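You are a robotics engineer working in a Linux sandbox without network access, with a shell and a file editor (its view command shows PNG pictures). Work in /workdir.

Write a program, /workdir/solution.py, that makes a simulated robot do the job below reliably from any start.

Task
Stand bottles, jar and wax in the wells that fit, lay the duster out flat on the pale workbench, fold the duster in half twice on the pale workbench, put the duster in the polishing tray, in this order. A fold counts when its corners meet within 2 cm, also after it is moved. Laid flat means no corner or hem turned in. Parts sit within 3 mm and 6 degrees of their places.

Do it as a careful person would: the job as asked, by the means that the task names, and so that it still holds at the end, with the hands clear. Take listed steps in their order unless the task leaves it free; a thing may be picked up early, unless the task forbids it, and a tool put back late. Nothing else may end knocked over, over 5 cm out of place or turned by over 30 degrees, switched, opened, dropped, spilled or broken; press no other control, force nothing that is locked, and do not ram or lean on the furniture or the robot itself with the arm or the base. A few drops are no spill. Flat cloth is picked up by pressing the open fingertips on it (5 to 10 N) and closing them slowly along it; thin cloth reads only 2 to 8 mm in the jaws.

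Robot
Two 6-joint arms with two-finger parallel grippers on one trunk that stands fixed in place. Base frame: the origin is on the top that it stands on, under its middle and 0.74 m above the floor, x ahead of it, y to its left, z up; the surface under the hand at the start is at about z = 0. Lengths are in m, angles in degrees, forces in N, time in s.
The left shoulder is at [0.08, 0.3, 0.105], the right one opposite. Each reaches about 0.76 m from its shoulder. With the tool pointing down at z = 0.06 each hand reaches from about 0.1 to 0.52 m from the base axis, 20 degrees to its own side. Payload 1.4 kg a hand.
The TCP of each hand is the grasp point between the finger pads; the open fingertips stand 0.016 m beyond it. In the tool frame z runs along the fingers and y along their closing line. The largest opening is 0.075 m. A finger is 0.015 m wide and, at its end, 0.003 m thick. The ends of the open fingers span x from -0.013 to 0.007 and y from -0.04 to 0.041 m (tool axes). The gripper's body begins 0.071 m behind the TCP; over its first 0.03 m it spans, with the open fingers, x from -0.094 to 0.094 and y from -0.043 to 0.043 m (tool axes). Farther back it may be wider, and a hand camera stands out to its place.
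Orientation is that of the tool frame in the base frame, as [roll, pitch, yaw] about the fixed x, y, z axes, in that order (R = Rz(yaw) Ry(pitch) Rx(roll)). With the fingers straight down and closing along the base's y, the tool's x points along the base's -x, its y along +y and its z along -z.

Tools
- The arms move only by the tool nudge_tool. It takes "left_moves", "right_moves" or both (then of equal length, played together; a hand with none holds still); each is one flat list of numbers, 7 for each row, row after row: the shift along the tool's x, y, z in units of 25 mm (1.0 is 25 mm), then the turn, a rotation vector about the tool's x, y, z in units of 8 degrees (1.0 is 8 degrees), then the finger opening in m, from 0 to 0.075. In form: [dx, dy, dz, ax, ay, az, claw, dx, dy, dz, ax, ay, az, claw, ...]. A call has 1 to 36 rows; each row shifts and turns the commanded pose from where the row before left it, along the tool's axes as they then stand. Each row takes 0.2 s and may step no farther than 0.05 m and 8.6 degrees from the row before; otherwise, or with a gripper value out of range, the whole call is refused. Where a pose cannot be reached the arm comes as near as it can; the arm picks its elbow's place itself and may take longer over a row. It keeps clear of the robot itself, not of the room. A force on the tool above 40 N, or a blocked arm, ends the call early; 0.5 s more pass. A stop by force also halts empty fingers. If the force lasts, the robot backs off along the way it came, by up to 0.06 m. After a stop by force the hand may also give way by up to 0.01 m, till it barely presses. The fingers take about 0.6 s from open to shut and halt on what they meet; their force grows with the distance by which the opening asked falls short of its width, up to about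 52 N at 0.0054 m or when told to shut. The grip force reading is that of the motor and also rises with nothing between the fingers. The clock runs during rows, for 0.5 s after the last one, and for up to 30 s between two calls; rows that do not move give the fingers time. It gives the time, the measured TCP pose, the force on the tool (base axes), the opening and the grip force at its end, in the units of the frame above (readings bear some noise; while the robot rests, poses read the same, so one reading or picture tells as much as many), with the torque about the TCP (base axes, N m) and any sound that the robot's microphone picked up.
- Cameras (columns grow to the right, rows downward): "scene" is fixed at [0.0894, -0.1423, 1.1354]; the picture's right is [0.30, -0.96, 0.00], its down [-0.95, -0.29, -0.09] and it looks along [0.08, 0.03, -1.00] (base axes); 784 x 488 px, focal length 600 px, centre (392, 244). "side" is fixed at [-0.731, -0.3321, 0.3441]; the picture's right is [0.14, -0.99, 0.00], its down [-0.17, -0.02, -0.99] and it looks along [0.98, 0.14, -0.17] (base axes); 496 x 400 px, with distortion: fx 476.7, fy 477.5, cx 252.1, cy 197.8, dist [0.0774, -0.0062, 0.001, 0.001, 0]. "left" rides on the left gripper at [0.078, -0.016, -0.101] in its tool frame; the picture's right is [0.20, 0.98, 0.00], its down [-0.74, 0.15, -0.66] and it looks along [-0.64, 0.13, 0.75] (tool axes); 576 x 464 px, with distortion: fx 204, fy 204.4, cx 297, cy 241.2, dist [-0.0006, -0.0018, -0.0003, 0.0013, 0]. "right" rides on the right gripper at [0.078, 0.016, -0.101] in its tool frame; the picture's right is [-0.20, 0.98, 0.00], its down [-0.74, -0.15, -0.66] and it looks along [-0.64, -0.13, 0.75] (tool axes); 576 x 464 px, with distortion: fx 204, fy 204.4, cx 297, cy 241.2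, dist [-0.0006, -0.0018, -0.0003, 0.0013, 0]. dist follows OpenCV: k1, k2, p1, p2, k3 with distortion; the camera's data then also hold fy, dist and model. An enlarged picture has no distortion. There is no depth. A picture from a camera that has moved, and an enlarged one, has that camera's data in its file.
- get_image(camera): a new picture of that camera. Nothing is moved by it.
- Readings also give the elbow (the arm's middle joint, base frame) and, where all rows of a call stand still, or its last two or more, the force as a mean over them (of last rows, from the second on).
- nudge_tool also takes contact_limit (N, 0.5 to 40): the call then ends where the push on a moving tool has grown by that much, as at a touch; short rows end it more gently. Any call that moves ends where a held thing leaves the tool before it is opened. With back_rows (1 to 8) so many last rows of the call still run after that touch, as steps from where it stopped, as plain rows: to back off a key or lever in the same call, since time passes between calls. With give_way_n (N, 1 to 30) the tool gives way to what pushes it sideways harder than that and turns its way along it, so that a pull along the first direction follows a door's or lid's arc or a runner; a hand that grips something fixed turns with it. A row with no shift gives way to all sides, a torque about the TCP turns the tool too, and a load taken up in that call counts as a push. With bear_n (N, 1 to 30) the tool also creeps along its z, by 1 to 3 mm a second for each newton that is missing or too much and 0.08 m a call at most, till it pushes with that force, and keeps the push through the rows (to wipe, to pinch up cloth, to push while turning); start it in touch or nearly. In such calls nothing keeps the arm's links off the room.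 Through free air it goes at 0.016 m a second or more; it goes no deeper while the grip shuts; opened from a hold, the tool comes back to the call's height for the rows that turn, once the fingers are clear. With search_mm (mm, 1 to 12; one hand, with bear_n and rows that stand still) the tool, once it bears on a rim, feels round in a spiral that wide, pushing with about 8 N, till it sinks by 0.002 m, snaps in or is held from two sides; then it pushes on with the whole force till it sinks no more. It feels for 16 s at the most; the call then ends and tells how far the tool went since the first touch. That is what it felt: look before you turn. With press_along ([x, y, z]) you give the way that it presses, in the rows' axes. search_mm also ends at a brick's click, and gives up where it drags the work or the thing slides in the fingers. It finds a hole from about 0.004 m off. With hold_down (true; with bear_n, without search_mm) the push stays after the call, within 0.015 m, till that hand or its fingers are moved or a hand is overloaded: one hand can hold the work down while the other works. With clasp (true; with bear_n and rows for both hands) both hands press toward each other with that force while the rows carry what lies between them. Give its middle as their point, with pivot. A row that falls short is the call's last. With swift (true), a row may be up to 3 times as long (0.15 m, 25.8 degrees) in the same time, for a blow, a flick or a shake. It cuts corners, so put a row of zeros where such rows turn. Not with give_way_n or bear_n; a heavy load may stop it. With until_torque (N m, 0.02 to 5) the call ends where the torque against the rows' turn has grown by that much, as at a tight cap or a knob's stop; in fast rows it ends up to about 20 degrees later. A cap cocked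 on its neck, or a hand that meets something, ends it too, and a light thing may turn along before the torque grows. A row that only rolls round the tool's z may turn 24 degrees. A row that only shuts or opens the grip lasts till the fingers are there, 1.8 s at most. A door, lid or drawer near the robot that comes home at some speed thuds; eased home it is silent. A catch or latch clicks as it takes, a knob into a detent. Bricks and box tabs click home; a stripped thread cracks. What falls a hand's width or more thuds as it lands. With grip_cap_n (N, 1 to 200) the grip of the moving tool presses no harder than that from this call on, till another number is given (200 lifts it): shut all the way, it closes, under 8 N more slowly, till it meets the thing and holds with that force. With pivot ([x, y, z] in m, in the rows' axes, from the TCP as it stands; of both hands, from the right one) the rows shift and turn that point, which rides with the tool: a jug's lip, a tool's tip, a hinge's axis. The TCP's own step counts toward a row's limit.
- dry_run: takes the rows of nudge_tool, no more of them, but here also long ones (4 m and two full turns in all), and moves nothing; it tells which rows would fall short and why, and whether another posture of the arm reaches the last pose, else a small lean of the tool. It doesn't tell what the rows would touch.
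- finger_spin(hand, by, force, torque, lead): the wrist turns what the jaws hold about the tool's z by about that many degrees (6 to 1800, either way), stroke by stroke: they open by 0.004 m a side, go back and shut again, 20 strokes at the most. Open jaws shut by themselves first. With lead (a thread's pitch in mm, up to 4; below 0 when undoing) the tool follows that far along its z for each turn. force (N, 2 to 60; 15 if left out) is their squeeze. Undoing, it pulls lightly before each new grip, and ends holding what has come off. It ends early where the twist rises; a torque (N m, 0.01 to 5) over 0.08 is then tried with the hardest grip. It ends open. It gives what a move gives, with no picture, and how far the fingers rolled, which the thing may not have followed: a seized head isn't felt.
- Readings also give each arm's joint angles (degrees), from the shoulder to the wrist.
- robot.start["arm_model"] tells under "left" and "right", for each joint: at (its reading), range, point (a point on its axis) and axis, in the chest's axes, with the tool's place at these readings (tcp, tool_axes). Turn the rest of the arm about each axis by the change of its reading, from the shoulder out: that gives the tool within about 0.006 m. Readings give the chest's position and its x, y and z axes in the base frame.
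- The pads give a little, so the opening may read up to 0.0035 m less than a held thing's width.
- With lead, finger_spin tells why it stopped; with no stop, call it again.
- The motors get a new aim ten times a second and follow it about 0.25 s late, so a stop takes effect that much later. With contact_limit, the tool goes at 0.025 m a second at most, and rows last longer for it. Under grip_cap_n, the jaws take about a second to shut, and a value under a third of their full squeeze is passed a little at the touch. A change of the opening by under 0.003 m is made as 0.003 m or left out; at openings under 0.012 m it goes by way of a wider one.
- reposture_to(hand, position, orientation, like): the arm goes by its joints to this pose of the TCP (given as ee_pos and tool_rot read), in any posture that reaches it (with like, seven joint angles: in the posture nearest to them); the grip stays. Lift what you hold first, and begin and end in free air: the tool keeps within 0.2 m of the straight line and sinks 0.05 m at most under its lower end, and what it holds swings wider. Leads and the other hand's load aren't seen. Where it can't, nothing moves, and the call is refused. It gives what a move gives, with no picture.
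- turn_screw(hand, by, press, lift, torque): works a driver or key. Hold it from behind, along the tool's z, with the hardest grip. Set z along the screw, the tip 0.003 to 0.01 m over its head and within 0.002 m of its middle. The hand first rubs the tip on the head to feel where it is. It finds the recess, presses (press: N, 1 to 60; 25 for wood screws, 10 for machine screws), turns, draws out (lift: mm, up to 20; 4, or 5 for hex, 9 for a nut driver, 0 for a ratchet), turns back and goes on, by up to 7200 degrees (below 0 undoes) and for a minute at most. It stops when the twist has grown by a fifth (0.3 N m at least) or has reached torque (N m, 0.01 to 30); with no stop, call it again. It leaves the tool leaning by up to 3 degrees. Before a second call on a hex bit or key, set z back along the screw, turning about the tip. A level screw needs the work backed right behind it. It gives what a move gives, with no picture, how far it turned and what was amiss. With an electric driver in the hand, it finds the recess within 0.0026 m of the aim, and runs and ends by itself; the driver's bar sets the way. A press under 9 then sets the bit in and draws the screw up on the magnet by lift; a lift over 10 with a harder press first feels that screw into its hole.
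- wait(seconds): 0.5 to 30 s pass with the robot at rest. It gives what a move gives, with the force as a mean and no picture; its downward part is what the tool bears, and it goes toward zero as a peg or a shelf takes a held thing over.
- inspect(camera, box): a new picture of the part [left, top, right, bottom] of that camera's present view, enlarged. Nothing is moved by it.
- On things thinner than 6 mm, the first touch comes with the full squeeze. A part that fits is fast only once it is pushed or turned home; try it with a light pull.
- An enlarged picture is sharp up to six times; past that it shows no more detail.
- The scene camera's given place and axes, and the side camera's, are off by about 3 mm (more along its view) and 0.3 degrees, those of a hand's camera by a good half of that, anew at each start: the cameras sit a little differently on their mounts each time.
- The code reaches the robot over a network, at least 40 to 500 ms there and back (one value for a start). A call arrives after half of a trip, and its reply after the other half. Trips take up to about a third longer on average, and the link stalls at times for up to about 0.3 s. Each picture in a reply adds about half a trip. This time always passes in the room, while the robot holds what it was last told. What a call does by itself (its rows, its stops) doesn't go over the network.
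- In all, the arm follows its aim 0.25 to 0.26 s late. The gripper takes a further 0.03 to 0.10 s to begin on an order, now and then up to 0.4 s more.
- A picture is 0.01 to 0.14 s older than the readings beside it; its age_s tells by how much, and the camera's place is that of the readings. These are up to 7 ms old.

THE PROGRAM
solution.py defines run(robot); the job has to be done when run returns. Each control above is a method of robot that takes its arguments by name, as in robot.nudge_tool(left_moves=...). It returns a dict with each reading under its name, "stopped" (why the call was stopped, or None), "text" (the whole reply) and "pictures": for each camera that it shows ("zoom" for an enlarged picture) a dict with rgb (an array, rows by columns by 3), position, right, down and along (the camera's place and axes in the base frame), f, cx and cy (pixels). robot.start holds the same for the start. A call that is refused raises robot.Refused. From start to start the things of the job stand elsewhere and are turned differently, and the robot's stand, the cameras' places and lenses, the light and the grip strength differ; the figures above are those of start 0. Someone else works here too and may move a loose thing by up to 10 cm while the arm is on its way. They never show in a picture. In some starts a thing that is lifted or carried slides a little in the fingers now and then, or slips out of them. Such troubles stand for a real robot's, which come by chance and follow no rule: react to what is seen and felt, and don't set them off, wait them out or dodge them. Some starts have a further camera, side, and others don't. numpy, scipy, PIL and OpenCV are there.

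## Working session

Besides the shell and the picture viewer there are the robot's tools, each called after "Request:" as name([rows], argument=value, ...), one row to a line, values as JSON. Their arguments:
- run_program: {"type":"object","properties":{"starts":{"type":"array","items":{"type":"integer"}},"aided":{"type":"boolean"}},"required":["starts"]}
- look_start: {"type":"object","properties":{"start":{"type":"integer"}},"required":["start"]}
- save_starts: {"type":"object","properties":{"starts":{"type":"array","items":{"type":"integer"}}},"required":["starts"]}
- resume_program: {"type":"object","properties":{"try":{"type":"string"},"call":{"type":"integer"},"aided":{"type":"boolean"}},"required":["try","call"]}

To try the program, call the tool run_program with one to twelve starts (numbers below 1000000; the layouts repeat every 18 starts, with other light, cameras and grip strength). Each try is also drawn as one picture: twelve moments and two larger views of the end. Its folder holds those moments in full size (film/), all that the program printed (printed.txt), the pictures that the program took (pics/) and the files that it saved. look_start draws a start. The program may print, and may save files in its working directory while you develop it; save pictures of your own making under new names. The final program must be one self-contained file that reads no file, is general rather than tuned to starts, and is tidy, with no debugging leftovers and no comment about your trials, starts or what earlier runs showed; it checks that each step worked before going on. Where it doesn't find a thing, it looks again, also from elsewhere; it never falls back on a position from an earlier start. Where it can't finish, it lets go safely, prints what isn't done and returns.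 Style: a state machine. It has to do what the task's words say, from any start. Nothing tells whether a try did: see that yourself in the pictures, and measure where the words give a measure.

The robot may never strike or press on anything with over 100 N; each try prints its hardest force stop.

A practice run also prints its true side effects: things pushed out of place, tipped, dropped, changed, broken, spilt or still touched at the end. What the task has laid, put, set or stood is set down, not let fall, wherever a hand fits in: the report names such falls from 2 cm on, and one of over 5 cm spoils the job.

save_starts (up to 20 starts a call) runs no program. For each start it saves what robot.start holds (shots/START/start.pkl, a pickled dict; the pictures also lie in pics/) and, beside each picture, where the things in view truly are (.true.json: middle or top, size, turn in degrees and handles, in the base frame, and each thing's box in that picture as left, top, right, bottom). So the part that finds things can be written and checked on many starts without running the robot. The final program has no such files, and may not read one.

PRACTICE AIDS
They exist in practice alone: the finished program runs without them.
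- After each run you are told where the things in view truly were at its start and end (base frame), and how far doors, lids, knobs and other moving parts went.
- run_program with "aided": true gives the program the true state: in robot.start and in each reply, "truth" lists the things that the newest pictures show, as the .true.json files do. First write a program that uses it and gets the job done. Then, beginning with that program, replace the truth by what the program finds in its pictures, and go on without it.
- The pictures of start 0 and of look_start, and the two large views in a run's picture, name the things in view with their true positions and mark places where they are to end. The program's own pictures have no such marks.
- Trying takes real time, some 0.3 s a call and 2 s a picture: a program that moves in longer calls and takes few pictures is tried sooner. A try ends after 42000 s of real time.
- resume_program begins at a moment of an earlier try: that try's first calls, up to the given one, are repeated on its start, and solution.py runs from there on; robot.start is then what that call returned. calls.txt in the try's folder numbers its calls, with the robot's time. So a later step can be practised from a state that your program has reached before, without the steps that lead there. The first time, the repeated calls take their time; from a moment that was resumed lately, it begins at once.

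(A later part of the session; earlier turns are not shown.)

```bash
cd /workdir; cat parts/85_fold.py
```

```text
# ------------------------------------------- folding the duster and putting it away

HALF, TWO_LAYERS = SIDE / 2, 0.0015
STRIP_X, STRIP_END, FOLD_EDGE_Y = 0.215, (0.345, 0.08), 0.05
SCOOP_TILT, BITE_TILT, SCOOP_WIDTH, SCOOP_DEPTH, HEM_INSET = 69, 60, 0.04, 0.021, 0.013
RIDGE_LEAN, RIDGE_PACE, SCOOP_INSET, JAMMED = 44, 0.0033, 0.006, 0.005
FOLD_DEPTH, WIPING, GRAZING = 0.028, 0.019, -0.001
ROLLING, STEADY, DRAWING, FREE, FIXED = (3, 4, 14), (2, 6, 4), (2, 6, 10), (10, 10, 10), (0.01, 0.01, 0.01)


def is_flat(outline, ripples):
    sheet = Sheet(outline)
    return (sheet.shown == 1 and outline.share > 0.93 - ripples and sheet.side_gap < 0.01 + ripples / 4
            and sheet.fits(SIDE, SIDE, 0.02 + ripples, 0.012, 0.012 + ripples)
            and all(gap < EAR + ripples / 4 for _, gap in sheet.points()))


def is_strip(outline, rumpled=0.0):
    sheet = Sheet(outline)
    return sheet.shown > 0.7 and sheet.fits(SIDE, HALF, 0.014 + rumpled, 0.007 + rumpled / 4, 0.01 + rumpled / 2)


def is_packet(outline):
    size = Sheet(outline).size
    return outline.share > 0.215 and size.min() > HALF - 0.02 and size.max() < HALF + 0.022


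def corners_meet(outline, side, creased=False):
    """Whether the red cross on a packet puts the top layer's corner on the open corner.

    Unless the packet may be creased, a furrow from the fold's far corner tells of a layer that was left behind.
    """
    sheet = Sheet(outline)
    k = np.argmax(sheet.corners @ (1, side))
    corner, hems = sheet.corners[k], []
    for u, v in itertools.permutations([unit(sheet.corners[k - j] - corner) for j in (1, 3)]):
        line, clearness = outline.check_line(corner + HALF / 2 * u + 0.028 * v, corner + HALF / 2 * u + 0.11 * v, 0.026)
        if clearness < 0.035:
            return False
        hems.append(line - (HALF / 2 - 0.001) * u)
    bend = sheet.corners[np.argmax(sheet.corners @ (1, -side))] - sheet.middle
    smooth = creased or outline.crease(sheet.middle + 0.7 * bend, sheet.middle + 0.1 * bend) < 0.085
    return smooth and dist(crossing(*hems), corner) < 0.0125


class End:
    """The side of the folded duster that lies toward the tray: its corners, and the ways along it and into the cloth."""

    def __init__(self, outline, side, corners=None):
        corners = Sheet(outline).corners if corners is None else np.array(corners)
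        self.inner, self.outer = sorted(corners[np.argsort(side * corners[:, 1])[:2]], key=lambda corner: corner[0])
        self.outline, self.along = outline, unit(self.outer - self.inner)
        self.yaw = heading(self.along)
        self.inward = side * toward(self.yaw + 90)

    def wall(self):
        """Points of the upright plane through the end, near the outer corner: by their inset, then by their height."""
        feet = self.outer - np.arange(-0.012, 0.1, 0.0005)[:, None] * self.along
        return np.dstack(np.broadcast_arrays(feet[:, :1], feet[:, 1:], np.arange(-0.028, 0.04, 0.0005)))

    def tunnel(self, cam):
        """What a hand picture shows of a tunnel near the outer corner: its mouth, that corner, and the height free for a finger.

        The hem stands as high as it rises above both its flanks, or above the inner one if it has that much shade below it.
        """
        wall = self.wall()
        rgb, heights = sample(cam["rgb"], project(cam, wall)), wall[0, :, 2]
        yellow, light = tints(rgb, 1.0)[2], ndimage.gaussian_filter(rgb.sum(2, dtype=float), 1)
        wood, weave = np.median(yellow[:10]), np.median(yellow[-80:, -30:])
        cloth = ndimage.binary_opening(yellow - np.minimum.accumulate(yellow, 1) > (weave - wood) / 4, np.ones((3, 1)))
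        span = np.flatnonzero((cloth & (yellow > (2 * wood + weave) / 3))[:, heights < 0.036].any(1))
        if len(span) < 100:
            return self.outer, self.outer, 0.0
        hem = heights[cloth[span].argmax(1)]
        shade = 0.0005 * ((light[span] < 0.62 * np.median(light[:, :20])) & (heights < hem[:, None])).sum(1)
        hem, shade = (ndimage.uniform_filter1d(ndimage.median_filter(profile, 7), 11) for profile in (hem, shade))
        outer, inner = hem - np.minimum.accumulate(hem), hem - np.minimum.accumulate(hem[::-1])[::-1]
        clear = np.minimum(inner, np.maximum(outer, shade))
        k = int(np.median(np.flatnonzero(clear >= 0.7 * clear.max())))
        level, places = hem[k] - clear[k], wall[span[[k, 0]], 0, :2]
        places += (level - 0.001) * (places - cam["position"][:2]) / (cam["position"][2] - level)
        return *places, ndimage.minimum_filter1d(clear, 21).max()

    def floor(self, tip):
        """Points of the bench below a raised corner and before it: by their inset, then by their way back."""
        insets, back = np.meshgrid(np.arange(0, 0.05, 0.0005), np.arange(0.008, 0.06, 0.0005), indexing="ij")
        return vec(tip[:2], 0.002) - insets[..., None] * vec(self.along, 0) - back[..., None] * vec(self.inward, 0)

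    def layer_left(self, cam, tip):
        """Whether a hand picture shows cloth on the bench below the raised corner."""
        yellow = tints(sample(cam["rgb"], project(cam, self.floor(tip))), 1.0)[2]
        return (yellow[:32, :20] > np.percentile(yellow[:, -20:], 85) + 0.08).mean() > 0.3


class Wish:
    """Where a hand's fingertips are to be, and the tool axes liked there.

    Give tells how readily the hand turns away from these: about the vertical, the closing line and the tool's x.
    """

    def __init__(self, arm, place, R, width=0.0, give=ROLLING):
        self.arm, self.place, self.R, self.width, self.give = arm, place, R, width, np.array(give, float)

    def pitched(self, angle):
        """The turns that swing the fingertips outward by about that angle."""
        turn = self.R.T @ vec(toward(self.arm.bearing(self.place) - 90), 0) * angle
        return vec(0, turn[1], turn[0]) / self.give * (self.give > 1)

    def pose(self, turns):
        a, b, c = turns * self.give
        R = rot_z(a) @ self.R @ rot_y(b) @ rot_x(c)
        return self.place - R @ FINGERTIP, R


def grant(room, stations):
    """For each station's wishes, the nearest poses that the arms can take side by side."""
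    def lacks(wishes, turns):
        parts, balls = [], []
        for wish, own in zip(wishes, turns.reshape(-1, 3)):
            q = wish.arm.joints_for(*wish.pose(own))
            gap = room.clearance(wish.arm, q, wish.width, touching=True, others=False)
            parts += [6 - np.minimum(q - JOINT_LOW, JOINT_HIGH - q), 7 - 1000 * gap]
            balls.append(wish.arm.spheres(q, wish.width))
        return np.maximum(vec(*parts, 32 - 1000 * ball_gap(*balls) if len(balls) == 2 else 0), 0)

    def best(wishes, firsts):
        fits = [least_squares(lambda x: vec(x - 5, 3 * lacks(wishes, x - 5)), first + 5, max_nfev=60, xtol=1e-4, ftol=1e-3)
                for first in firsts]
        return min(fits, key=lambda fit: fit.cost).x - 5

    course, turns, random = [], None, np.random.default_rng(0)
    for wishes in stations:
        if turns is not None:
            turns = best(wishes, [turns])
        if turns is None or lacks(wishes, turns).max() > 1:
            turns = best(wishes, [vec(*(wish.pitched(angle) for wish in wishes)) + random.normal(0, 1, 3 * len(wishes))
                                  for angle in range(0, 81, 8)])
        if lacks(wishes, turns).max() > 3:
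            raise Setback(f"the hands cannot get to {np.round(wishes[0].place, 2)}")
        course.append([wish.pose(own) for wish, own in zip(wishes, turns.reshape(-1, 3))])
    return course


class Folder:
    """Folds the duster by lifting it along the line of the fold and laying it down, and draws it into the tray."""

    def __init__(self, hands):
        self.hands, self.room, self.rig = hands, hands.room, hands.rig
        self.side = self.room.open_side
        self.near, self.far = self.rig.arms[::self.side]
        self.ridges = itertools.cycle(((0.014, 0.067, 0.053), (0.016, 0.062, 0.051), (0.012, 0.064, 0.052)))

    def fold_sheet(self, outline):
        """The first fold: it leaves a strip that lies across the robot's front with its open edge away.

        Where the bench's edge is within reach, the strip is drawn in over it, so that no corner lands turned under.
        """
        hands, arms, front = self.hands, self.rig.arms, self.room.front
        right, left = Sheet(outline).ends(vec(0, 1))
        along = unit(left - right)
        spots = [outline.check_line(end + 0.015 * way, end + 0.08 * way, 0.014)[0][0] for end, way in ((left, -along), (right, along))]
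        turn, span = heading(spots[0] - spots[1]) - 90, dist(*spots) + 0.004
        pinches = hands.together(*(hands.pinches(arm, spot, turn - 90 * arm.side, PINCH) for arm, spot in zip(arms, spots)))
        if pinches is None:
            raise Setback("the middles of the duster's sides are out of reach")
        hands.take(pinches)
        hands.carry(arms, [bar(np.mean(spots, 0), 0.19, span, (-90, 90), turn)], 0.02)
        if front > EDGE_IN_REACH:
            stations = (0.505, 0.19), (0.515, 0.16), (0.335, 0.07)
        else:
            stations = (front + 0.04, 0.2), (front + 0.045, 0.11), (front - 0.07, 0.06)
        hands.carry(arms, [bar(vec(x, 0.025 * self.side), z, span, (-90, 90))
                           for x, z in (*stations, (STRIP_X + 0.05, 0.025), (STRIP_X, 0.008))])
        hands.let_go(arms, 0.02)

    def come_over(self, pinch):
        """Bring a hand over its spot, from the side if the other already holds the cloth and has to tilt away."""
        arm, other = pinch.arm, self.rig.other(pinch.arm)
        approach, neighbour = [(0, 0.065)], []
        if other.holding:
            place = vec(other.tip()[:2], 0.02)
            aside = grant(self.room, [[Wish(other, place, other.aimed()[1]),
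                                       Wish(arm, vec(pinch.spot, 0.012), pinch.R, pinch.width, FIXED)]])[0][0]
            other.follow([aside], step=0.015)
            other.settle(*aside)
            approach, neighbour = [(0, 0.05), (0.03, 0.07), (0.08, 0.09)], [Wish(other, place, aside[1], give=FIXED)]
        wishes = [Wish(arm, vec(pinch.spot + [0, arm.side * y], z), pinch.R, pinch.width, FREE) for y, z in approach]
        first, *rest = [poses[0] for poses in grant(self.room, [[wish, *neighbour] for wish in wishes])[::-1]]
        self.room.travel(arm, arm.joints_for(*first), pinch.width)
        if rest and arm.follow(rest, step=0.015):
            raise Setback(f"the {arm.name} hand met something on its way")

    def hem_pinch(self, end, place):
        return self.hands.hem_pinch(self.near, end.outline, place, end.inward, end.yaw, 2)

    def grip_hem(self, pinch):
        arm = pinch.arm
        if arm.follow([pinch.pose(0.02)], step=0.015):
            raise Setback("the fingers met something on their way down")
        arm.settle(*pinch.pose(0.02))
        arm.follow([pinch.pose(0.009)], step=0.008)
        self.hands.gather([pinch])

    def raise_ridge(self, end):
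        """Stroke the open edge inward so that both layers stand up in a ridge, and hold that, leaning away from the end."""
        inset, depth, width = next(self.ridges)
        spot = end.outline.edge_from(end.outer + depth * end.inward, -end.along) - (inset + OPEN / 2) * end.along
        pinches = [Pinch(self.near, spot, end.yaw - 90 * self.side, lean, OPEN, -OPEN / 2 * end.along) for lean in np.linspace(0, RIDGE_LEAN, 9)]
        self.hands.come_down(pinches[:1])
        self.hands.stroke(pinches[:1], closing(OPEN, width, RIDGE_PACE, 2), 8)
        self.pin([(pinch, width) for pinch in pinches])
        return pinches[-1]

    def pin(self, steps):
        """Keep bearing on the cloth while a hand goes through these pinches and openings, and afterwards."""
        (pinches, widths), arm = zip(*steps, *steps[-1:] * 2), steps[0][0].arm
        (p, R), rock = arm.aimed(), 0.004 * np.sin(np.radians([pinch.lean for pinch in pinches]))
        heights = (p + R @ FINGERTIP)[2] + rock - rock[0]
        path = [arm.joints_for(*pinch.pose(z, 1 - width / OPEN)) for pinch, z, width in zip(pinches, heights, widths)]
        arm.play(path, widths, bear_n=6, press_along=downward(pinches), hold_down=True)
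        arm.holding = True

    def smooth_ridge(self, pinch):
        self.pin([(pinch, width) for width in np.linspace(pinch.arm.width, OPEN, 8)])

    def unpin(self, pinch):
        pinch.arm.follow([pinch.pose(z) for z in (0.03, 0.08)], step=0.015)
        pinch.arm.holding = False

    def spatula(self, end, place, depth, z, width=SCOOP_WIDTH, tilt=SCOOP_TILT):
        """The tilted pose whose lower fingertip lies at a height, so deep in the cloth from a place on its end."""
        R = upright(end.yaw) @ rot_x(-tilt * self.side)
        return vec(place + depth * end.inward, z) + np.sign(R[2, 1]) * R[:, 1] * width / 2 - R @ FINGERTIP, R

    def face(self, end, place):
        self.room.travel(self.far, self.far.joints_for(*self.spatula(end, place, -0.035, 0.03, tilt=BITE_TILT)), SCOOP_WIDTH)

    def stoop(self, end, place):
        """Bring the tilted hand's lower fingertip down on the bench, just short of the cloth."""
        low = self.spatula(end, place, -0.014, 0.009)
        self.far.follow([self.spatula(end, place, -0.02, 0.016, tilt=BITE_TILT), low], step=0.012)
        self.far.settle(*low)
        self.far.follow([self.spatula(end, place, -0.012, GRAZING)])

    def find_tunnel(self, end, ridge):
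        """The mouth of the tunnel under a ridge and the corner beside it; a low ridge is pinched up higher first."""
        for steps in ((), (1, 1, 2, 2), (1, 1, 2, 2)):
            if steps:
                self.pin([(ridge, self.near.width - step * RIDGE_PACE) for step in steps])
            mouth, corner, height = end.tunnel(hand_close_up(self.rig, self.far, end.wall().reshape(-1, 3)))
            if height > 0.008:
                break
        if height < 0.005:
            self.smooth_ridge(ridge)
            self.unpin(ridge)
            raise Setback("the corner's two layers did not stand up")
        return mouth, corner

    def scoop(self, end):
        """Slip a finger under a ridge, smooth that again, slide the finger out to the open corner, and take both layers there."""
        arm, ridge = self.far, self.raise_ridge(end)
        self.face(end, end.outer + 0.01 * end.along)
        mouth, corner = self.find_tunnel(end, ridge)
        self.stoop(end, mouth)
        arm.follow([self.spatula(end, mouth, 0.012, GRAZING)], step=0.006)
        self.smooth_ridge(ridge)
        place = corner + ((end.outer - corner) @ end.along - SCOOP_INSET - 0.006) * end.along
        arm.follow([self.spatula(end, place, SCOOP_DEPTH, GRAZING + 0.002)], step=0.004)
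        self.mark("in")
        self.bite(end, place, SCOOP_DEPTH)
        self.unpin(ridge)
        arm.follow([self.spatula(end, place, SCOOP_DEPTH, 0.043, 0, BITE_TILT)], step=0.01, grip_cap_n=200)
        arm.holding = True
        self.mark("shut")
        tip = arm.tip()
        if arm.reading("width") <= TWO_LAYERS or end.layer_left(hand_close_up(self.rig, arm, end.floor(tip).reshape(-1, 3)), tip):
            self.put_back(end, place, SCOOP_DEPTH)
            raise Setback("the fingers did not get both layers")

    def bite(self, end, place, depth):
        """Close the tilted hand on its lower finger."""
        arm, widths = self.far, vec(np.arange(SCOOP_WIDTH - 0.005, 0.0125, -0.005), 0, 0, 0)
        tilts = np.interp(widths, (0.01, SCOOP_WIDTH), (BITE_TILT, SCOOP_TILT))
        arm.play([arm.joints_for(*self.spatula(end, place, depth, 0.006 + 0.17 * (SCOOP_WIDTH - width), width, tilt))
                  for width, tilt in zip(widths, tilts)], widths)
        arm.hold(rows=2, grip_cap_n=40)

    def put_back(self, end, place, depth):
        """Lay down what the tilted hand holds, and draw its finger out."""
        arm = self.far
        arm.follow([self.spatula(end, place, depth, 0.008, 0, BITE_TILT)], step=0.01)
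        arm.follow([self.spatula(end, place, depth, 0.005, 0.02, BITE_TILT)] * 3, width=0.02)
        arm.follow([self.spatula(end, place, *at, 0.02, BITE_TILT) for at in ((-0.02, 0.005), (-0.03, 0.05))], step=0.01)
        arm.holding = False

    def mark(self, tag):
        pass

    def release(self, arms, course):
        """Open the fingers a little while moving on, so that they wipe the held edge flat."""
        paths = lines(arms, course, 0.006, 7.5)
        self.rig.play(arms, paths, np.minimum(0.013 + 0.01 * np.arange(len(paths[0])), WIPING))
        for arm in arms:
            arm.holding = False

    def holding_end(self, grips, stations):
        """The poses of both hands for stations of the held end of the strip.

        A grip is how far from the open corner a hand holds the cloth, along the end and into the strip. A station
        is the place of that corner, the end's heading, the slope down which the cloth runs, the opening, and the hands' rolls.
        """
        def wish(arm, corner, yaw, slope, width, rolls):
            inset, depth = grips[arm]
            run = vec(np.cos(np.radians(slope)) * self.side * toward(yaw + 90), -np.sin(np.radians(slope)))
            return Wish(arm, corner - vec(inset * toward(yaw), 0) + depth * run, upright(yaw) @ rot_x(self.side * rolls[arm is self.far]),
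                        width, STEADY if arm is self.far else ROLLING)

        return grant(self.room, [[wish(arm, *station) for arm in self.rig.arms] for station in stations])

    def closed_corner(self, end):
        """The closed corner of the strip's end as it now lies, and the outline that shows it."""
        low, high = end.inner - [0.1, 0.13], end.inner + [0.08, 0.13]
        for view in (lambda: hand_picture(self.rig, self.near), lambda: self.rig.close_up("scene", self.rig.scene, patch(low, high))):
            outline = outline_in(self.room, view(), low, high)
            for tip in outline.tips() if outline else ():
                if dist(tip.place, end.inner) < 0.05 and abs(wrap(tip.inward - end.yaw - 45 * self.side)) < 25:
                    return tip.place, outline
        raise Setback("the strip's closed corner is not to be seen")

    def lying_end(self, expected, breadth):
        """The open corner and the heading of the strip's lying end, fitted to the edges that the arms leave in view."""
        cam = self.rig.close_up("scene", self.rig.scene, patch(expected - [0.24, 0.1], expected + [0.07, 0.1]))
        yellow = yellower_than_wood(cam["rgb"], self.room.arm_mask(cam) == 0)
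        kinds = cv2.GaussianBlur(np.dstack([yellow > 0.23, (yellow < 0.17) & (yellow > -0.1)]).astype(np.float32), (0, 0), 1.5)
        insets, runs = np.meshgrid(np.arange(-0.06, 0.25, 0.001), np.arange(-0.11, 0.035, 0.001), indexing="ij")
        count, fits = int(breadth / 0.001), []
        for yaw in np.arange(-16.0, 17):
            places = expected - insets[..., None] * toward(yaw) + self.side * runs[..., None] * toward(yaw + 90)
            cloth, wood = np.moveaxis(sample(kinds, project(cam, np.dstack([places, 0 * runs + 0.003]))), -1, 0)
            outer, inner, end = (np.roll(cloth, 2 * way, axis) * np.roll(wood, -2 * way, axis) for axis, way in ((0, -1), (0, 1), (1, 1)))
            sides, end = (outer[:120] + inner[count:count + 120]).cumsum(1), end.cumsum(0)
            score = (sides[:, 70:] - sides[:, :-70]) + (end[count:count + 120] - end[:120])[:, 70:]
            score -= 300 * abs(runs[:120, 70:])
            i, j = np.unravel_index(score.argmax(), score.shape)
            fits.append((score.max(), places[i, j + 70], yaw))
        score, corner, yaw = max(fits, key=lambda fit: fit[0])
        return (corner, yaw) if score > 25 else (expected, 0.0)

    def take_end(self, end):
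        """Take the strip's end by both corners; gives that end as it then lies, and where on it the hands hold."""
        breadth = min(dist(end.inner, end.outer), HALF)
        self.scoop(end)
        self.come_over(self.hem_pinch(end, end.inner + HEM_INSET * end.along))
        inner, outline = self.closed_corner(end)
        depth = SCOOP_DEPTH + 0.002
        end = End(outline, self.side, [inner, self.far.tip()[:2] + SCOOP_INSET * end.along - depth * end.inward])
        hem = self.hem_pinch(end, inner + HEM_INSET * end.along)
        self.grip_hem(hem)
        if self.near.reading("width") > JAMMED:
            self.hands.undo([hem])
            raise Setback("the hem rolled up in the fingers")
        return end, {self.far: (SCOOP_INSET, depth), self.near: (breadth - HEM_INSET, HEM_DEPTH)}

    def fold_strip(self, outline):
        """The second fold: draw one end of the strip up toward the tray, and lay it back on the other end."""
        hands, arms, side = self.hands, self.rig.arms, self.side
        end, grips = self.take_end(End(outline, side))
        (x, y), top = end.outer, -0.19 * side
        lift = self.holding_end(grips, [(vec(x, y + (top - y) * share, z), end.yaw * (1 - share), slope, 0, rolls) for share, z, slope, rolls in (
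            (0.02, 0.04, 15, (0, -55)), (0.2, 0.08, 30, (10, -45)), (0.5, 0.13, 40, (20, -35)), (0.8, 0.165, 50, (30, -20)), (1, 0.18, 55, (40, -10)))])
        hands.run(arms, lines(arms, lift + lift[-1:] * 2, 0.015, 7.5))
        self.mark("raised")
        corner, yaw = self.lying_end(vec(x, top + 0.26 * side), Sheet(outline).lengths.min())
        ahead = side * toward(yaw + 90)
        lay = [(0.004 - z, z, 90, 0) for z in (0.176, 0.135, 0.095, 0.058)] + [(-0.008, 0.027, 150, 0), (0, 0.012, 180, 0)]
        leave = [(run, z, 180, WIPING) for run, z in ((0.011, 0.012), (0.045, 0.01), (0.06, 0.055))]
        course = self.holding_end(grips, [(vec(corner + run * ahead, z), yaw, slope, width, (45, 0)) for run, z, slope, width in lay + leave])
        hands.run(arms, lines(arms, course[:-3], 0.011, 7.5))
        self.release(arms, course[-3:])

    def align(self, outline, anchor, goal, yaw, lead, tolerance):
        """Slide the folded duster under one hand until it lies square with a point of it at a goal; tells whether it had to.

        The hand presses up to a lead ahead of the middle, so that it draws the cloth more than it pushes it, and it
        goes a little too far, as the cloth lags.
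        """
        skew = End(outline, self.side).yaw
        if (abs(vec(abs(goal - anchor).max(), skew)) < tolerance).all():
            return False
        spot = outline.middle + [0, np.clip(0.4 * (goal - anchor)[1], -lead, lead)]
        way = 1.1 * (goal + rot_z(-skew)[:2, :2] @ (spot - anchor) - spot)
        pinch = next(self.hands.pinches(self.near, spot, yaw + skew, OPEN, way, -skew - np.clip(skew / 2, -4, 4)), None)
        if pinch is None:
            raise Setback("the folded duster is out of reach")
        self.hands.push([pinch], 8)
        return True

    def press_fold(self, outline):
        """Flatten the packet's bulging fold, which lets its top half reach farther."""
        fold = End(outline, self.side)
        spot = fold.outer - (0.018 + OPEN / 2) * fold.along + 0.017 * fold.inward
        pinch = next(self.hands.pinches(self.near, spot, fold.yaw - 90 * self.side, OPEN), None)
        if pinch:
            self.hands.push([pinch], 12)

    def align_strip(self, outline):
        """Bring the strip's end to where both hands can get at it."""
        goal = vec(STRIP_END) * [1, self.side]
        return self.align(outline, End(outline, self.side).outer, goal, -90 * self.side, 0.07, (0.025, 10))

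    def align_packet(self, outline):
        """Bring the packet's fold beside the tray's free floor."""
        goal = vec(self.room.tray.to_base(vec(FREE_FLOOR, 0))[0], FOLD_EDGE_Y * self.side)
        return self.align(outline, Sheet(outline).ends(vec(0, self.side))[0], goal, 0, 0.0, (0.018, 7))

    def take_fold(self, fold, middle):
        """Stand the packet's fold up by its closed corner, let it fall on the other hand's finger, and take it by its faces."""
        near, far = self.near, self.far
        hem = self.hem_pinch(fold, fold.inner + 0.018 * fold.along)
        up, *leave = grant(self.room, [[Wish(near, vec(hem.end - back * fold.along - out * fold.inward, z), attitude(fold.yaw, 21), WIPING, STEADY)]
                                       for back, out, z in ((0, 0, 0.027), (0.03, 0.02, 0.027), (0.06, 0.01, 0.06), (0.05, -0.04, 0.1))])
        self.come_over(hem)
        self.grip_hem(hem)
        self.hands.run([near], lines([near], [up], 0.01, 7.5))
        self.face(fold, middle)
        self.stoop(fold, middle)
        far.follow([self.spatula(fold, middle, FOLD_DEPTH, GRAZING + 0.002)], step=0.008)
        self.mark("in")
        self.release([near], leave)
        self.bite(fold, middle, FOLD_DEPTH)
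        far.hold(grip_cap_n=200)
        far.holding = True
        self.mark("shut")
        if far.reading("width") <= TWO_LAYERS:
            self.put_back(fold, middle, FOLD_DEPTH)
            raise Setback("the fingers did not get the fold")

    def draw_into_tray(self, outline):
        """Take the packet by its fold, draw it over the rim, and lay it on the tray's floor."""
        arm, side, fold = self.far, self.side, End(outline, self.side)
        middle = outline.edge_from((fold.inner + fold.outer) / 2 + 0.01 * fold.along, fold.inward)
        x, y = self.room.tray.to_base(vec(FREE_FLOOR, 0))[:2] * [1, side] + [0.01, 0]
        draw = [(0.2, 0.065, -45), (0.12, 0.075, -38), (0.03, 0.07, -22), (-0.022, 0.05, -10), (-0.045, 0.03, -5), (-0.052, 0.02, -5)]
        leave = [(-0.06, 0.045, -5), (-0.062, 0.09, -5)]
        first = Wish(arm, vec(middle + 0.02 * fold.inward, 0.045), upright(fold.yaw) @ rot_x(-55 * side), 0, DRAWING)
        course = grant(self.room, [[first]] + [[Wish(arm, vec(x, (y + run) * side, z), upright(0) @ rot_x(roll * side), 0.035, DRAWING)]
                                               for run, z, roll in draw + leave])
        self.take_fold(fold, middle)
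        self.hands.run([arm], lines([arm], course[:-2], 0.015, 7.5))
        self.mark("drawn")
        arm.hold(0.035, 3)
        arm.holding = False
        self.rig.follow([arm], course[-2:], step=0.015)
```

```bash
cd /workdir; cat parts/90_job.py; cat parts/80_spread.py
```

```text
# ------------------------------------------------------------ the state machine

class Job:
    """The states of the job; each does one step, checks what it finds, and names the state that follows."""

    def __init__(self, robot):
        self.rig, self.tray = Rig(robot), Tray(make_containers())
        self.room = Room(self.rig, self.tray)
        self.hands = Hands(self.room)
        self.spreader = self.folder = self.home = None
        self.attempts = 0

    def look(self, aside=0.0, enough=1.0):
        ys = sorted((y + aside) * self.room.open_side for y in (-0.17, 0.37))
        return see_duster(self.room, (0.1, ys[0]), (min(self.room.front, 0.56), ys[1]), enough=enough)

    def survey(self):
        rig, room, tray = self.rig, self.room, self.tray
        scene = rig.picture("scene")
        room.survey(scene)
        guesses = tray.search(scene, range(0, 360, 3))
        closer = rig.close_up("scene", scene, patch(guesses[0][1] - 0.22, guesses[0][1] + 0.22))
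        if tray.find(closer, guesses) < 0.3:
            room.clear_view(patch((0.1, -0.25), (0.55, 0.25)))
            raise Setback("the tray is not to be seen")
        tray.find_containers(scene)
        find_containers(room)
        self.home = vec(tray.middle, tray.yaw)
        return "calibrate"

    def calibrate(self):
        for arm in self.rig.arms:
            if not arm.calibrated:
                find_tray(self.room)
                if not calibrate(self.room, arm):
                    return "survey"
        return "stand_containers"

    def stand_containers(self):
        find_containers(self.room)
        if all(map(self.tray.seated, self.tray.containers)):
            return "park_tray"
        errand = next_errand(self.room)
        if errand:
            errand.run()
        else:
            slide_tray(self.room, vec(0.28, 0, self.tray.yaw + 20 * (dist(self.tray.middle, (0.28, 0)) < 0.02)))
        return "stand_containers"

    def park_tray(self):
        room, tray = self.room, self.tray
        if not room.open_side:
            room.open_side = 1 if search_duster(room).middle[1] > 0 else -1
            self.spreader, self.folder = Spreader(self.hands), Folder(self.hands)
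        find_tray(room)
        slide_tray(room, vec(0.28, -0.295 * room.open_side, tray.yaw + wrap(90 - tray.yaw, 180)))
        return "fetch_duster"

    def fetch_duster(self):
        rim = search_duster(self.room).rim
        if abs(rim[:, 1].mean() - self.spreader.centre_y) > 0.17:
            self.spreader.toss(see_duster(self.room, rim.min(0) - 0.02, rim.max(0) + 0.02, level=0.015))
        return "spread_duster"

    def spread_duster(self):
        outline = self.look()
        if abs(outline.rim[:, 1].mean() - self.spreader.centre_y) > 0.22:
            return "fetch_duster"
        if is_flat(outline, self.spreader.ripples):
            return "fold_once"
        self.spreader.step(outline)
        return "spread_duster"

    def fold_once(self):
        outline = self.look()
        if not is_flat(outline, self.spreader.ripples + 0.002):
            return "spread_duster"
        self.folder.fold_sheet(outline)
        self.spreader.folded = True
        return "check_strip"

    def check_strip(self):
        outline = self.look()
        if not is_strip(outline):
            return "spread_duster"
        self.attempts = 0
        self.folder.align_strip(outline)
        return "fold_again"

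    def fold_again(self):
        outline = self.look(0.06, 0.8)
        self.attempts += 1
        if self.attempts > 6 or not is_strip(outline, 0.012):
            return "spread_duster"
        if self.folder.align_strip(outline):
            return "fold_again"
        self.folder.fold_strip(outline)
        return "press_fold"

    def press_fold(self):
        outline = self.look()
        if not is_packet(outline):
            return "spread_duster"
        self.folder.press_fold(outline)
        self.attempts = 0
        return "stow_duster"

    def stow_duster(self):
        outline = self.look()
        self.attempts += 1
        if self.tray.gap(outline.middle[None]).min() == 0:
            return "check_tray"
        if self.attempts > 6 or not is_packet(outline) or not corners_meet(outline, self.room.open_side):
            return "spread_duster"
        if self.folder.align_packet(outline):
            return "stow_duster"
        self.folder.draw_into_tray(outline)
        return "check_tray"

    def packet_in_tray(self):
        """The duster's outline if it lies as a packet on the tray's floor, or None."""
        tray = self.tray
        find_containers(self.room)
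        outline = see_duster(self.room, tray.outline().min(0)[:2], tray.outline().max(0)[:2], level=FLOOR + 0.004)
        tray.cloth = tray.to_local(np.column_stack([outline.rim, 0 * outline.rim[:, 0]]))[:, :2]
        return outline if is_packet(outline) and (abs(tray.cloth) < TRAY_INNER + 0.002).all() else None

    def check_tray(self):
        outline = self.packet_in_tray()
        return "return_tray" if outline and corners_meet(outline, self.room.open_side, True) else "park_tray"

    def return_tray(self):
        room, tray = self.room, self.tray
        if not self.packet_in_tray():
            return "park_tray"
        if dist(tray.middle, self.home[:2]) > 0.02 or abs(wrap(tray.yaw - self.home[2])) > 6:
            slide_tray(room, self.home, 0.015)
            return "return_tray"
        return "done" if all(map(tray.seated, tray.containers)) else "stand_containers"

    def let_go(self):
        """Bring what the hands hold down to the bench, open them, and raise them."""
        rig, held = self.rig, self.hands.holders()
        if held and max(arm.tip()[2] for arm in held) > 0.05:
            middle = np.mean([arm.tip()[:2] for arm in held], 0)
            way = np.clip(middle, (0.2, -0.1), (0.33, 0.1)) - middle
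            with contextlib.suppress(Setback):
                self.hands.carry(held, [[vec(arm.tip()[:2] + way, 0.04, *arm.attitude) for arm in held]])
            with contextlib.suppress(Setback):
                rig.rise(held, 0.04 - min(arm.tip()[2] for arm in held), contact_limit=15)
        low = [arm for arm in rig.arms if arm in held or arm.tip()[2] < 0.04]
        if low:
            with contextlib.suppress(Setback):
                self.hands.let_go(low)


# For each state: how often it may be entered, and what is not done if the job ends there.
STATES = {"survey": (6, "nothing is done"),
          "calibrate": (8, "nothing is done"),
          "stand_containers": (20, "the containers are not all in their wells"),
          "park_tray": (10, "the duster is not laid flat, folded or put away"),
          "fetch_duster": (24, "the duster is not laid flat, folded or put away"),
          "spread_duster": (90, "the duster is not laid flat, folded or put away"),
          "fold_once": (16, "the duster is not folded or put away"),
          "check_strip": (24, "the duster is not folded twice or put away"),
          "fold_again": (48, "the duster is not folded twice or put away"),
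          "press_fold": (16, "the duster is not in the tray"),
          "stow_duster": (40, "the duster is not in the tray"),
          "check_tray": (10, "the duster does not lie folded in the tray"),
          "return_tray": (14, "the tray is not back in its place")}


def run(robot):
    job, state, entered = Job(robot), "survey", dict.fromkeys(STATES, 0)
    while state != "done":
        entered[state] += 1
        if entered[state] > STATES[state][0]:
            print("Not finished:", STATES[state][1])
            return
        try:
            state = getattr(job, state)()
        except (Setback, robot.Refused) as trouble:
            print(f"{state}: {trouble}")
            job.let_go()
# --------------------------------------------------------- spreading the duster

PINCH, TAUT, EAR = 0.05, 0.37, 0.0092
NEAR_HEM, HANGING, EDGE_IN_REACH = 0.145, (0.43, 0.42), 0.64


def bar(middle, z, span, yaws, turn=0.0, leans=(0, 0)):
    """A station for both hands, a span apart on a line that is turned from the y axis."""
    return [vec(middle + side * span / 2 * toward(90 + turn), z, yaw + turn, lean)
            for side, yaw, lean in zip((1, -1), yaws, leans)]


class Pair:
    """Two pinches and the way on which they lift the cloth until it hangs across the robot's front."""

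    def __init__(self, pinches, turn, centre_y):
        self.pinches, self.turn, self.centre_y, self.by_hem = pinches, turn, centre_y, bool(pinches[0].step)
        self.yaws = [pinch.yaw - turn for pinch in pinches]
        line = pinches[0].end - pinches[1].end
        self.span = np.linalg.norm(line) - 0.004
        middle, goal, slant = pinches[1].end + line / 2, vec(0.37, centre_y), wrap(heading(line) - 90)
        self.lift = [bar(middle + (goal - middle) * t, 0.06 + 0.2 * t, self.span, [y + (turn - slant) * (1 - t) for y in self.yaws],
                         slant * (1 - t), [pinch.lean * (1 - t) for pinch in pinches]) for t in np.linspace(0, 1, 5)]

    def at(self, x, z):
        """The station at a distance and height; held by its hem, the cloth hangs down farther."""
        return bar(vec(x, self.centre_y), z + 0.024 * (self.by_hem and z > 0.2), self.span, self.yaws)


class Spreader:
    """Gets the duster flat by lifting it again and again by two tips of its outline and laying it out."""

    def __init__(self, hands):
        self.hands, self.room, self.rig = hands, hands.room, hands.rig
        self.random = np.random.default_rng(0)
        self.centre_y = 0.03 * self.room.open_side
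        self.laid_outward, self.folded, self.wiped = False, False, []
        self.share, self.stalls, self.ripples = 0.0, 0, 0.0

    def tip_pinches(self, arm, outline, tip, turn):
        """The pinches that an arm can make at a tip, each with its cost."""
        options = []
        for yaw, cost in ((-90, 0), (-45, 0.5), (0, 0.7), (45, 1.2)):
            yaw = turn + arm.side * yaw
            spot, closing = outline.spot(tip, yaw, PINCH), toward(yaw + 90)
            if spot is not None:
                drift = PINCH / 2 * np.clip(2 * closing @ toward(tip.inward), -1, 1) * closing
                options += [(cost + abs(pinch.lean) / 30 + dist(spot, tip.place) / 0.02, pinch)
                            for pinch in self.hands.pinches(arm, spot, yaw, PINCH, drift)]
        return options

    def hem_pinches(self, outline, stretch):
        """The turn of a whole hem that faces the robot and the pinches that take it by its edge, if there are such."""
        turn, pinches = heading(-stretch.outward), []
        if stretch.length < 0.31 or abs(turn) > 30 or stretch.along_weave < 0.4 or stretch.bulge > 0.03:
            return []
        for arm, tip in zip(self.rig.arms, sorted(stretch.ends, key=lambda tip: -tip.place[1])):
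            for place in tip.place - arm.side * np.outer((0.016, 0.022, 0.028), toward(turn + 90)):
                if outline.grid.read(outline.depth, place + HEM_DEPTH * toward(turn)) > 0.012:
                    break
            with contextlib.suppress(Setback):
                pinches.append(self.hands.hem_pinch(arm, outline, place, toward(turn), turn - 90 * arm.side, 1))
        return [(-9, turn, *pinches)] if len(pinches) == 2 and all(map(self.hands.can_make, pinches)) else []

    def plan_pair(self, outline, stretch):
        """The best way for the two hands to take a stretch by its ends, or None."""
        hands, options = self.hands, self.hem_pinches(outline, stretch)
        for tips in (stretch.ends, stretch.ends[::-1]):
            turn = wrap(heading(tips[0].place - tips[1].place) - 90)
            if abs(turn) < 110:
                choices = [self.tip_pinches(arm, outline, tip, turn) for arm, tip in zip(self.rig.arms, tips)]
                cost = abs(turn) / 45 + 2 * (outline.share > 0.8) * (stretch.outward @ toward(turn) > 0)
                options += [(a + b + cost, turn, left, right) for (a, left), (b, right) in itertools.product(*choices)]
        options = (option for option in sorted(options, key=lambda option: option[0]) if hands.apart(option[2:]))
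        for _, turn, *pinches in itertools.islice(options, 4):
            pair = Pair(pinches, turn, self.centre_y)
            try:
                hands.course(self.rig.arms, [[vec(p.end, 0.01, p.yaw, p.lean) for p in pinches], *pair.lift,
                                             *(pair.at(*station) for station in (HANGING, *self.inward_way(), (0.24, 0.03)))])
                return pair
            except Setback:
                continue
        return None

    def corner_wipe(self, outline):
        """The stroke that skims outward over a turned-in corner of a flat part of the duster, or None."""
        sheet = Sheet(outline)
        corners = sorted(sheet.points(), key=lambda corner: corner[0][0])
        if self.laid_outward and outline.share > 0.85:
            corners = corners[:2]
        elif outline.share < 0.92 or sheet.side_gap > 0.015 or max(gap for _, gap in corners) > 0.032:
            return None
        for corner, gap in corners:
            before = [0.035] + [earlier for place, earlier in self.wiped if dist(corner, place) < 0.04]
            if EAR <= gap < before[-1] - 0.003 and len(before) < 3:
                arm, out, run = self.rig.arms[int(corner[1] < sheet.middle[1])], unit(corner - sheet.middle), 0.035 + 2 * gap
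                strokes = [pinch for turn in (0, 45, -45, 90, -90) for pinch in self.hands.pinches(
                    arm, corner - (run + 0.006) * out, arm.bearing(corner) + turn, 0.0, run * out)]
                if strokes:
                    self.wiped.append((corner, gap))
                    return min(strokes, key=lambda stroke: abs(stroke.lean))
        return None

    def wipe(self, stroke):
        """Skim a fingertip along the stroke, just above the cloth, and press down at its end."""
        self.hands.come_down([stroke])
        stroke.arm.settle(*stroke.pose(0.006))
        stroke.arm.follow([stroke.pose(0.006, 1)], step=0.006)
        self.hands.press([stroke], [1] * 8, None, 3)
        self.rig.rise([stroke.arm], 0.04)

    def step(self, outline):
        """Wipe a turned-in corner flat, or else lift and lay the duster once, in the way that promises most.

        A duster that is flat but for its corners is turned over, so that what is tucked under comes to the top, and
        more ripples are let pass afterwards. A folded one is taken by its open edge. The longer nothing changes, the
        more chance has a say.
        """
        stroke = self.corner_wipe(outline)
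        if stroke:
            return self.wipe(stroke)
        turn_over = outline.share > 0.93 and not self.laid_outward
        near_first = -2 if self.folded else 2 * (turn_over or self.laid_outward)
        self.stalls = self.stalls + 1 if abs(outline.share - self.share) < 0.05 and not turn_over else 0
        self.ripples = min(self.ripples + 0.002 * turn_over, 0.004)
        self.laid_outward, self.folded, self.wiped, self.share = False, False, [], outline.share

        def merit(stretch):
            return stretch.merit - near_first * stretch.outward[0] + self.random.normal(0, 0.2 + 0.4 * self.stalls)

        for stretch in sorted(outline.stretches(), key=merit, reverse=True)[:10]:
            pair = self.plan_pair(outline, stretch)
            if pair:
                far_side = stretch.outward @ toward(pair.turn) > 0
                self.hands.take(pair.pinches)
                self.hang(pair)
                if pair.span > 0.28 and (turn_over or far_side and outline.share > 0.7):
                    return self.lay_outward(pair)
                return self.lay_inward(pair, not far_side and pair.span > 0.26)
        return self.toss(outline)

    def hang(self, pair):
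        """Lift the cloth, draw it taut between the hands, and shake it out."""
        hands, arms = self.hands, self.rig.arms
        hands.carry(arms, [*pair.lift, pair.at(*HANGING)])
        reached = pair.span
        while reached > pair.span - 0.015 and pair.span < TAUT:
            pair.span += 0.025
            hands.carry(arms, [pair.at(*HANGING)])
            reached = dist(arms[0].tip(), arms[1].tip())
        pair.span = min(reached + 0.004, TAUT)
        hands.carry(arms, [pair.at(*HANGING)])
        hands.shake(arms, 3)

    def lay_outward(self, pair):
        """Lay the cloth away from the robot, which leaves its free hem flat and near."""
        end = min(self.room.front - 0.04, 0.56)
        stations = (0.29, 0.36), (0.28, 0.325), (0.42, 0.25), (end, 0.1), (end, 0.02)
        self.hands.carry(self.rig.arms, [pair.at(*station) for station in stations])
        self.hands.let_go(self.rig.arms)
        self.laid_outward = True

    def inward_way(self):
        """Stations (x, z) on which the cloth comes toward the robot over the bench's edge, if there is one."""
        front = self.room.front
        if front > EDGE_IN_REACH:
            return (0.63, 0.36), (0.63, 0.325), (0.42, 0.21)
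        return (front + 0.06, 0.35), (front + 0.07, 0.2), (front - 0.05, 0.1), (front - 0.15, 0.06)

    def lay_inward(self, pair, gently):
        """Draw the cloth toward the robot, which opens what is folded under."""
        hands, arms, end = self.hands, self.rig.arms, NEAR_HEM + PINCH + 0.008
        hands.carry(arms, [pair.at(*station) for station in (*self.inward_way(), (end + 0.07, 0.045))])
        landing = gently and hands.together(*(
            hands.pinches(arm, at[:2] - drift, at[3], pinch.width, drift) for arm, at, pinch in zip(arms, pair.at(end, 0), pair.pinches)
            for drift in [(rot_z(-pair.turn) @ pinch.drift)[:2]]))
        if landing:
            self.land(landing, pair.by_hem)
        else:
            hands.carry(arms, [pair.at(end, 0.015)])
            hands.let_go(arms)

    def land(self, pinches, by_hem):
        """Set held corners down so that they point the right way, unroll them, and draw the hem straight."""
        rig, arms = self.rig, self.rig.arms

        def pose(pinch, back, z, tilt):
            poses = ((vec(pinch.end + [back, 0], z) - R @ FINGERTIP, R) for R in (rot_y(t) @ pinch.R for t in range(tilt, -1, -4)))
            return next((pose for pose in poses if slack(pinch.arm.joints_for(*pose)) > 2), pinch.pose(z, 1))

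        tilt = 0 if by_hem else 28
        stations = (0.022, 0.035, tilt), (0.012, 0.01, tilt), (0, 0.007, 0)
        self.hands.run(arms, lines(arms, [[pose(pinch, *station) for pinch in pinches] for station in stations], 0.01, 5))
        self.hands.undo(pinches)
        rig.follow(arms, [[(p + [-0.015, arm.side * 0.008, 0], R) for arm in arms for p, R in [arm.aimed()]]], step=0.005,
                   bear_n=5, press_along=downward(pinches))
        rig.rise(arms, 0.04)
        overhang = NEAR_HEM + SIDE + 0.008 + 0.02 * by_hem - self.room.front
        if overhang > 0.004:
            self.draw_in(vec(-overhang, -0.4 * overhang * self.room.open_side))

    def draw_in(self, way):
        """Slide the flat cloth toward the robot, where the bench is too short for it."""
        both = self.hands.together(*(
            [pinch for yaw in (0, -45, -90) for pinch in self.hands.pinches(
                arm, vec(NEAR_HEM + 0.05, self.centre_y + arm.side * 0.12), arm.side * yaw, 0.04, way)] for arm in self.rig.arms))
        if both:
            self.hands.push(both, 5)

    def toss(self, outline):
        """Lift the duster with one hand, shake it out, and lay it down between the arms."""
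        hands, side = self.hands, 1 if outline.middle[1] > -0.1 * self.room.open_side else -1
        arm = self.rig.arms[side < 0]
        room_for_fingers = np.minimum(outline.depth[outline.mask], 0.03) + np.minimum(self.room.grid.read(self.room.clutter_gap, outline.cells), 0.1) / 3
        merits = room_for_fingers + self.random.uniform(0, 0.006, len(outline.cells))
        pinches = (pinch for spot in outline.cells[np.argsort(-merits)[:4000:40]] for turn in (0, 45, -45, 90, -90)
                   for pinch in hands.pinches(arm, spot, arm.bearing(spot) + turn, 0.06))
        pinch = next(pinches, None)
        if pinch is None:
            raise Setback("no place on the duster is within reach")
        hands.take([pinch])
        roll, start = pinch.yaw - arm.bearing(pinch.spot), pinch.spot
        raised = arm.axis[:2] + max(arm.radius(start), 0.3) * toward(arm.bearing(start))

        def station(place, z):
            return [vec(place, z, arm.bearing(place) + roll, 0)]

        swing = [arm.axis[:2] + 0.42 * toward(angle) for angle in np.linspace(arm.bearing(start), -50 * side, 5)]
        hands.carry([arm], [[vec(start, 0.12, pinch.yaw, pinch.lean)], station(raised, 0.33), *(station(place, 0.55) for place in swing)])
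        hands.shake([arm], 3)
        hands.carry([arm], [station(vec(0.33, self.centre_y + y * side), z) for y, z in ((-0.12, 0.5), (-0.11, 0.3), (0.14, 0.03))])
        hands.let_go([arm])
```

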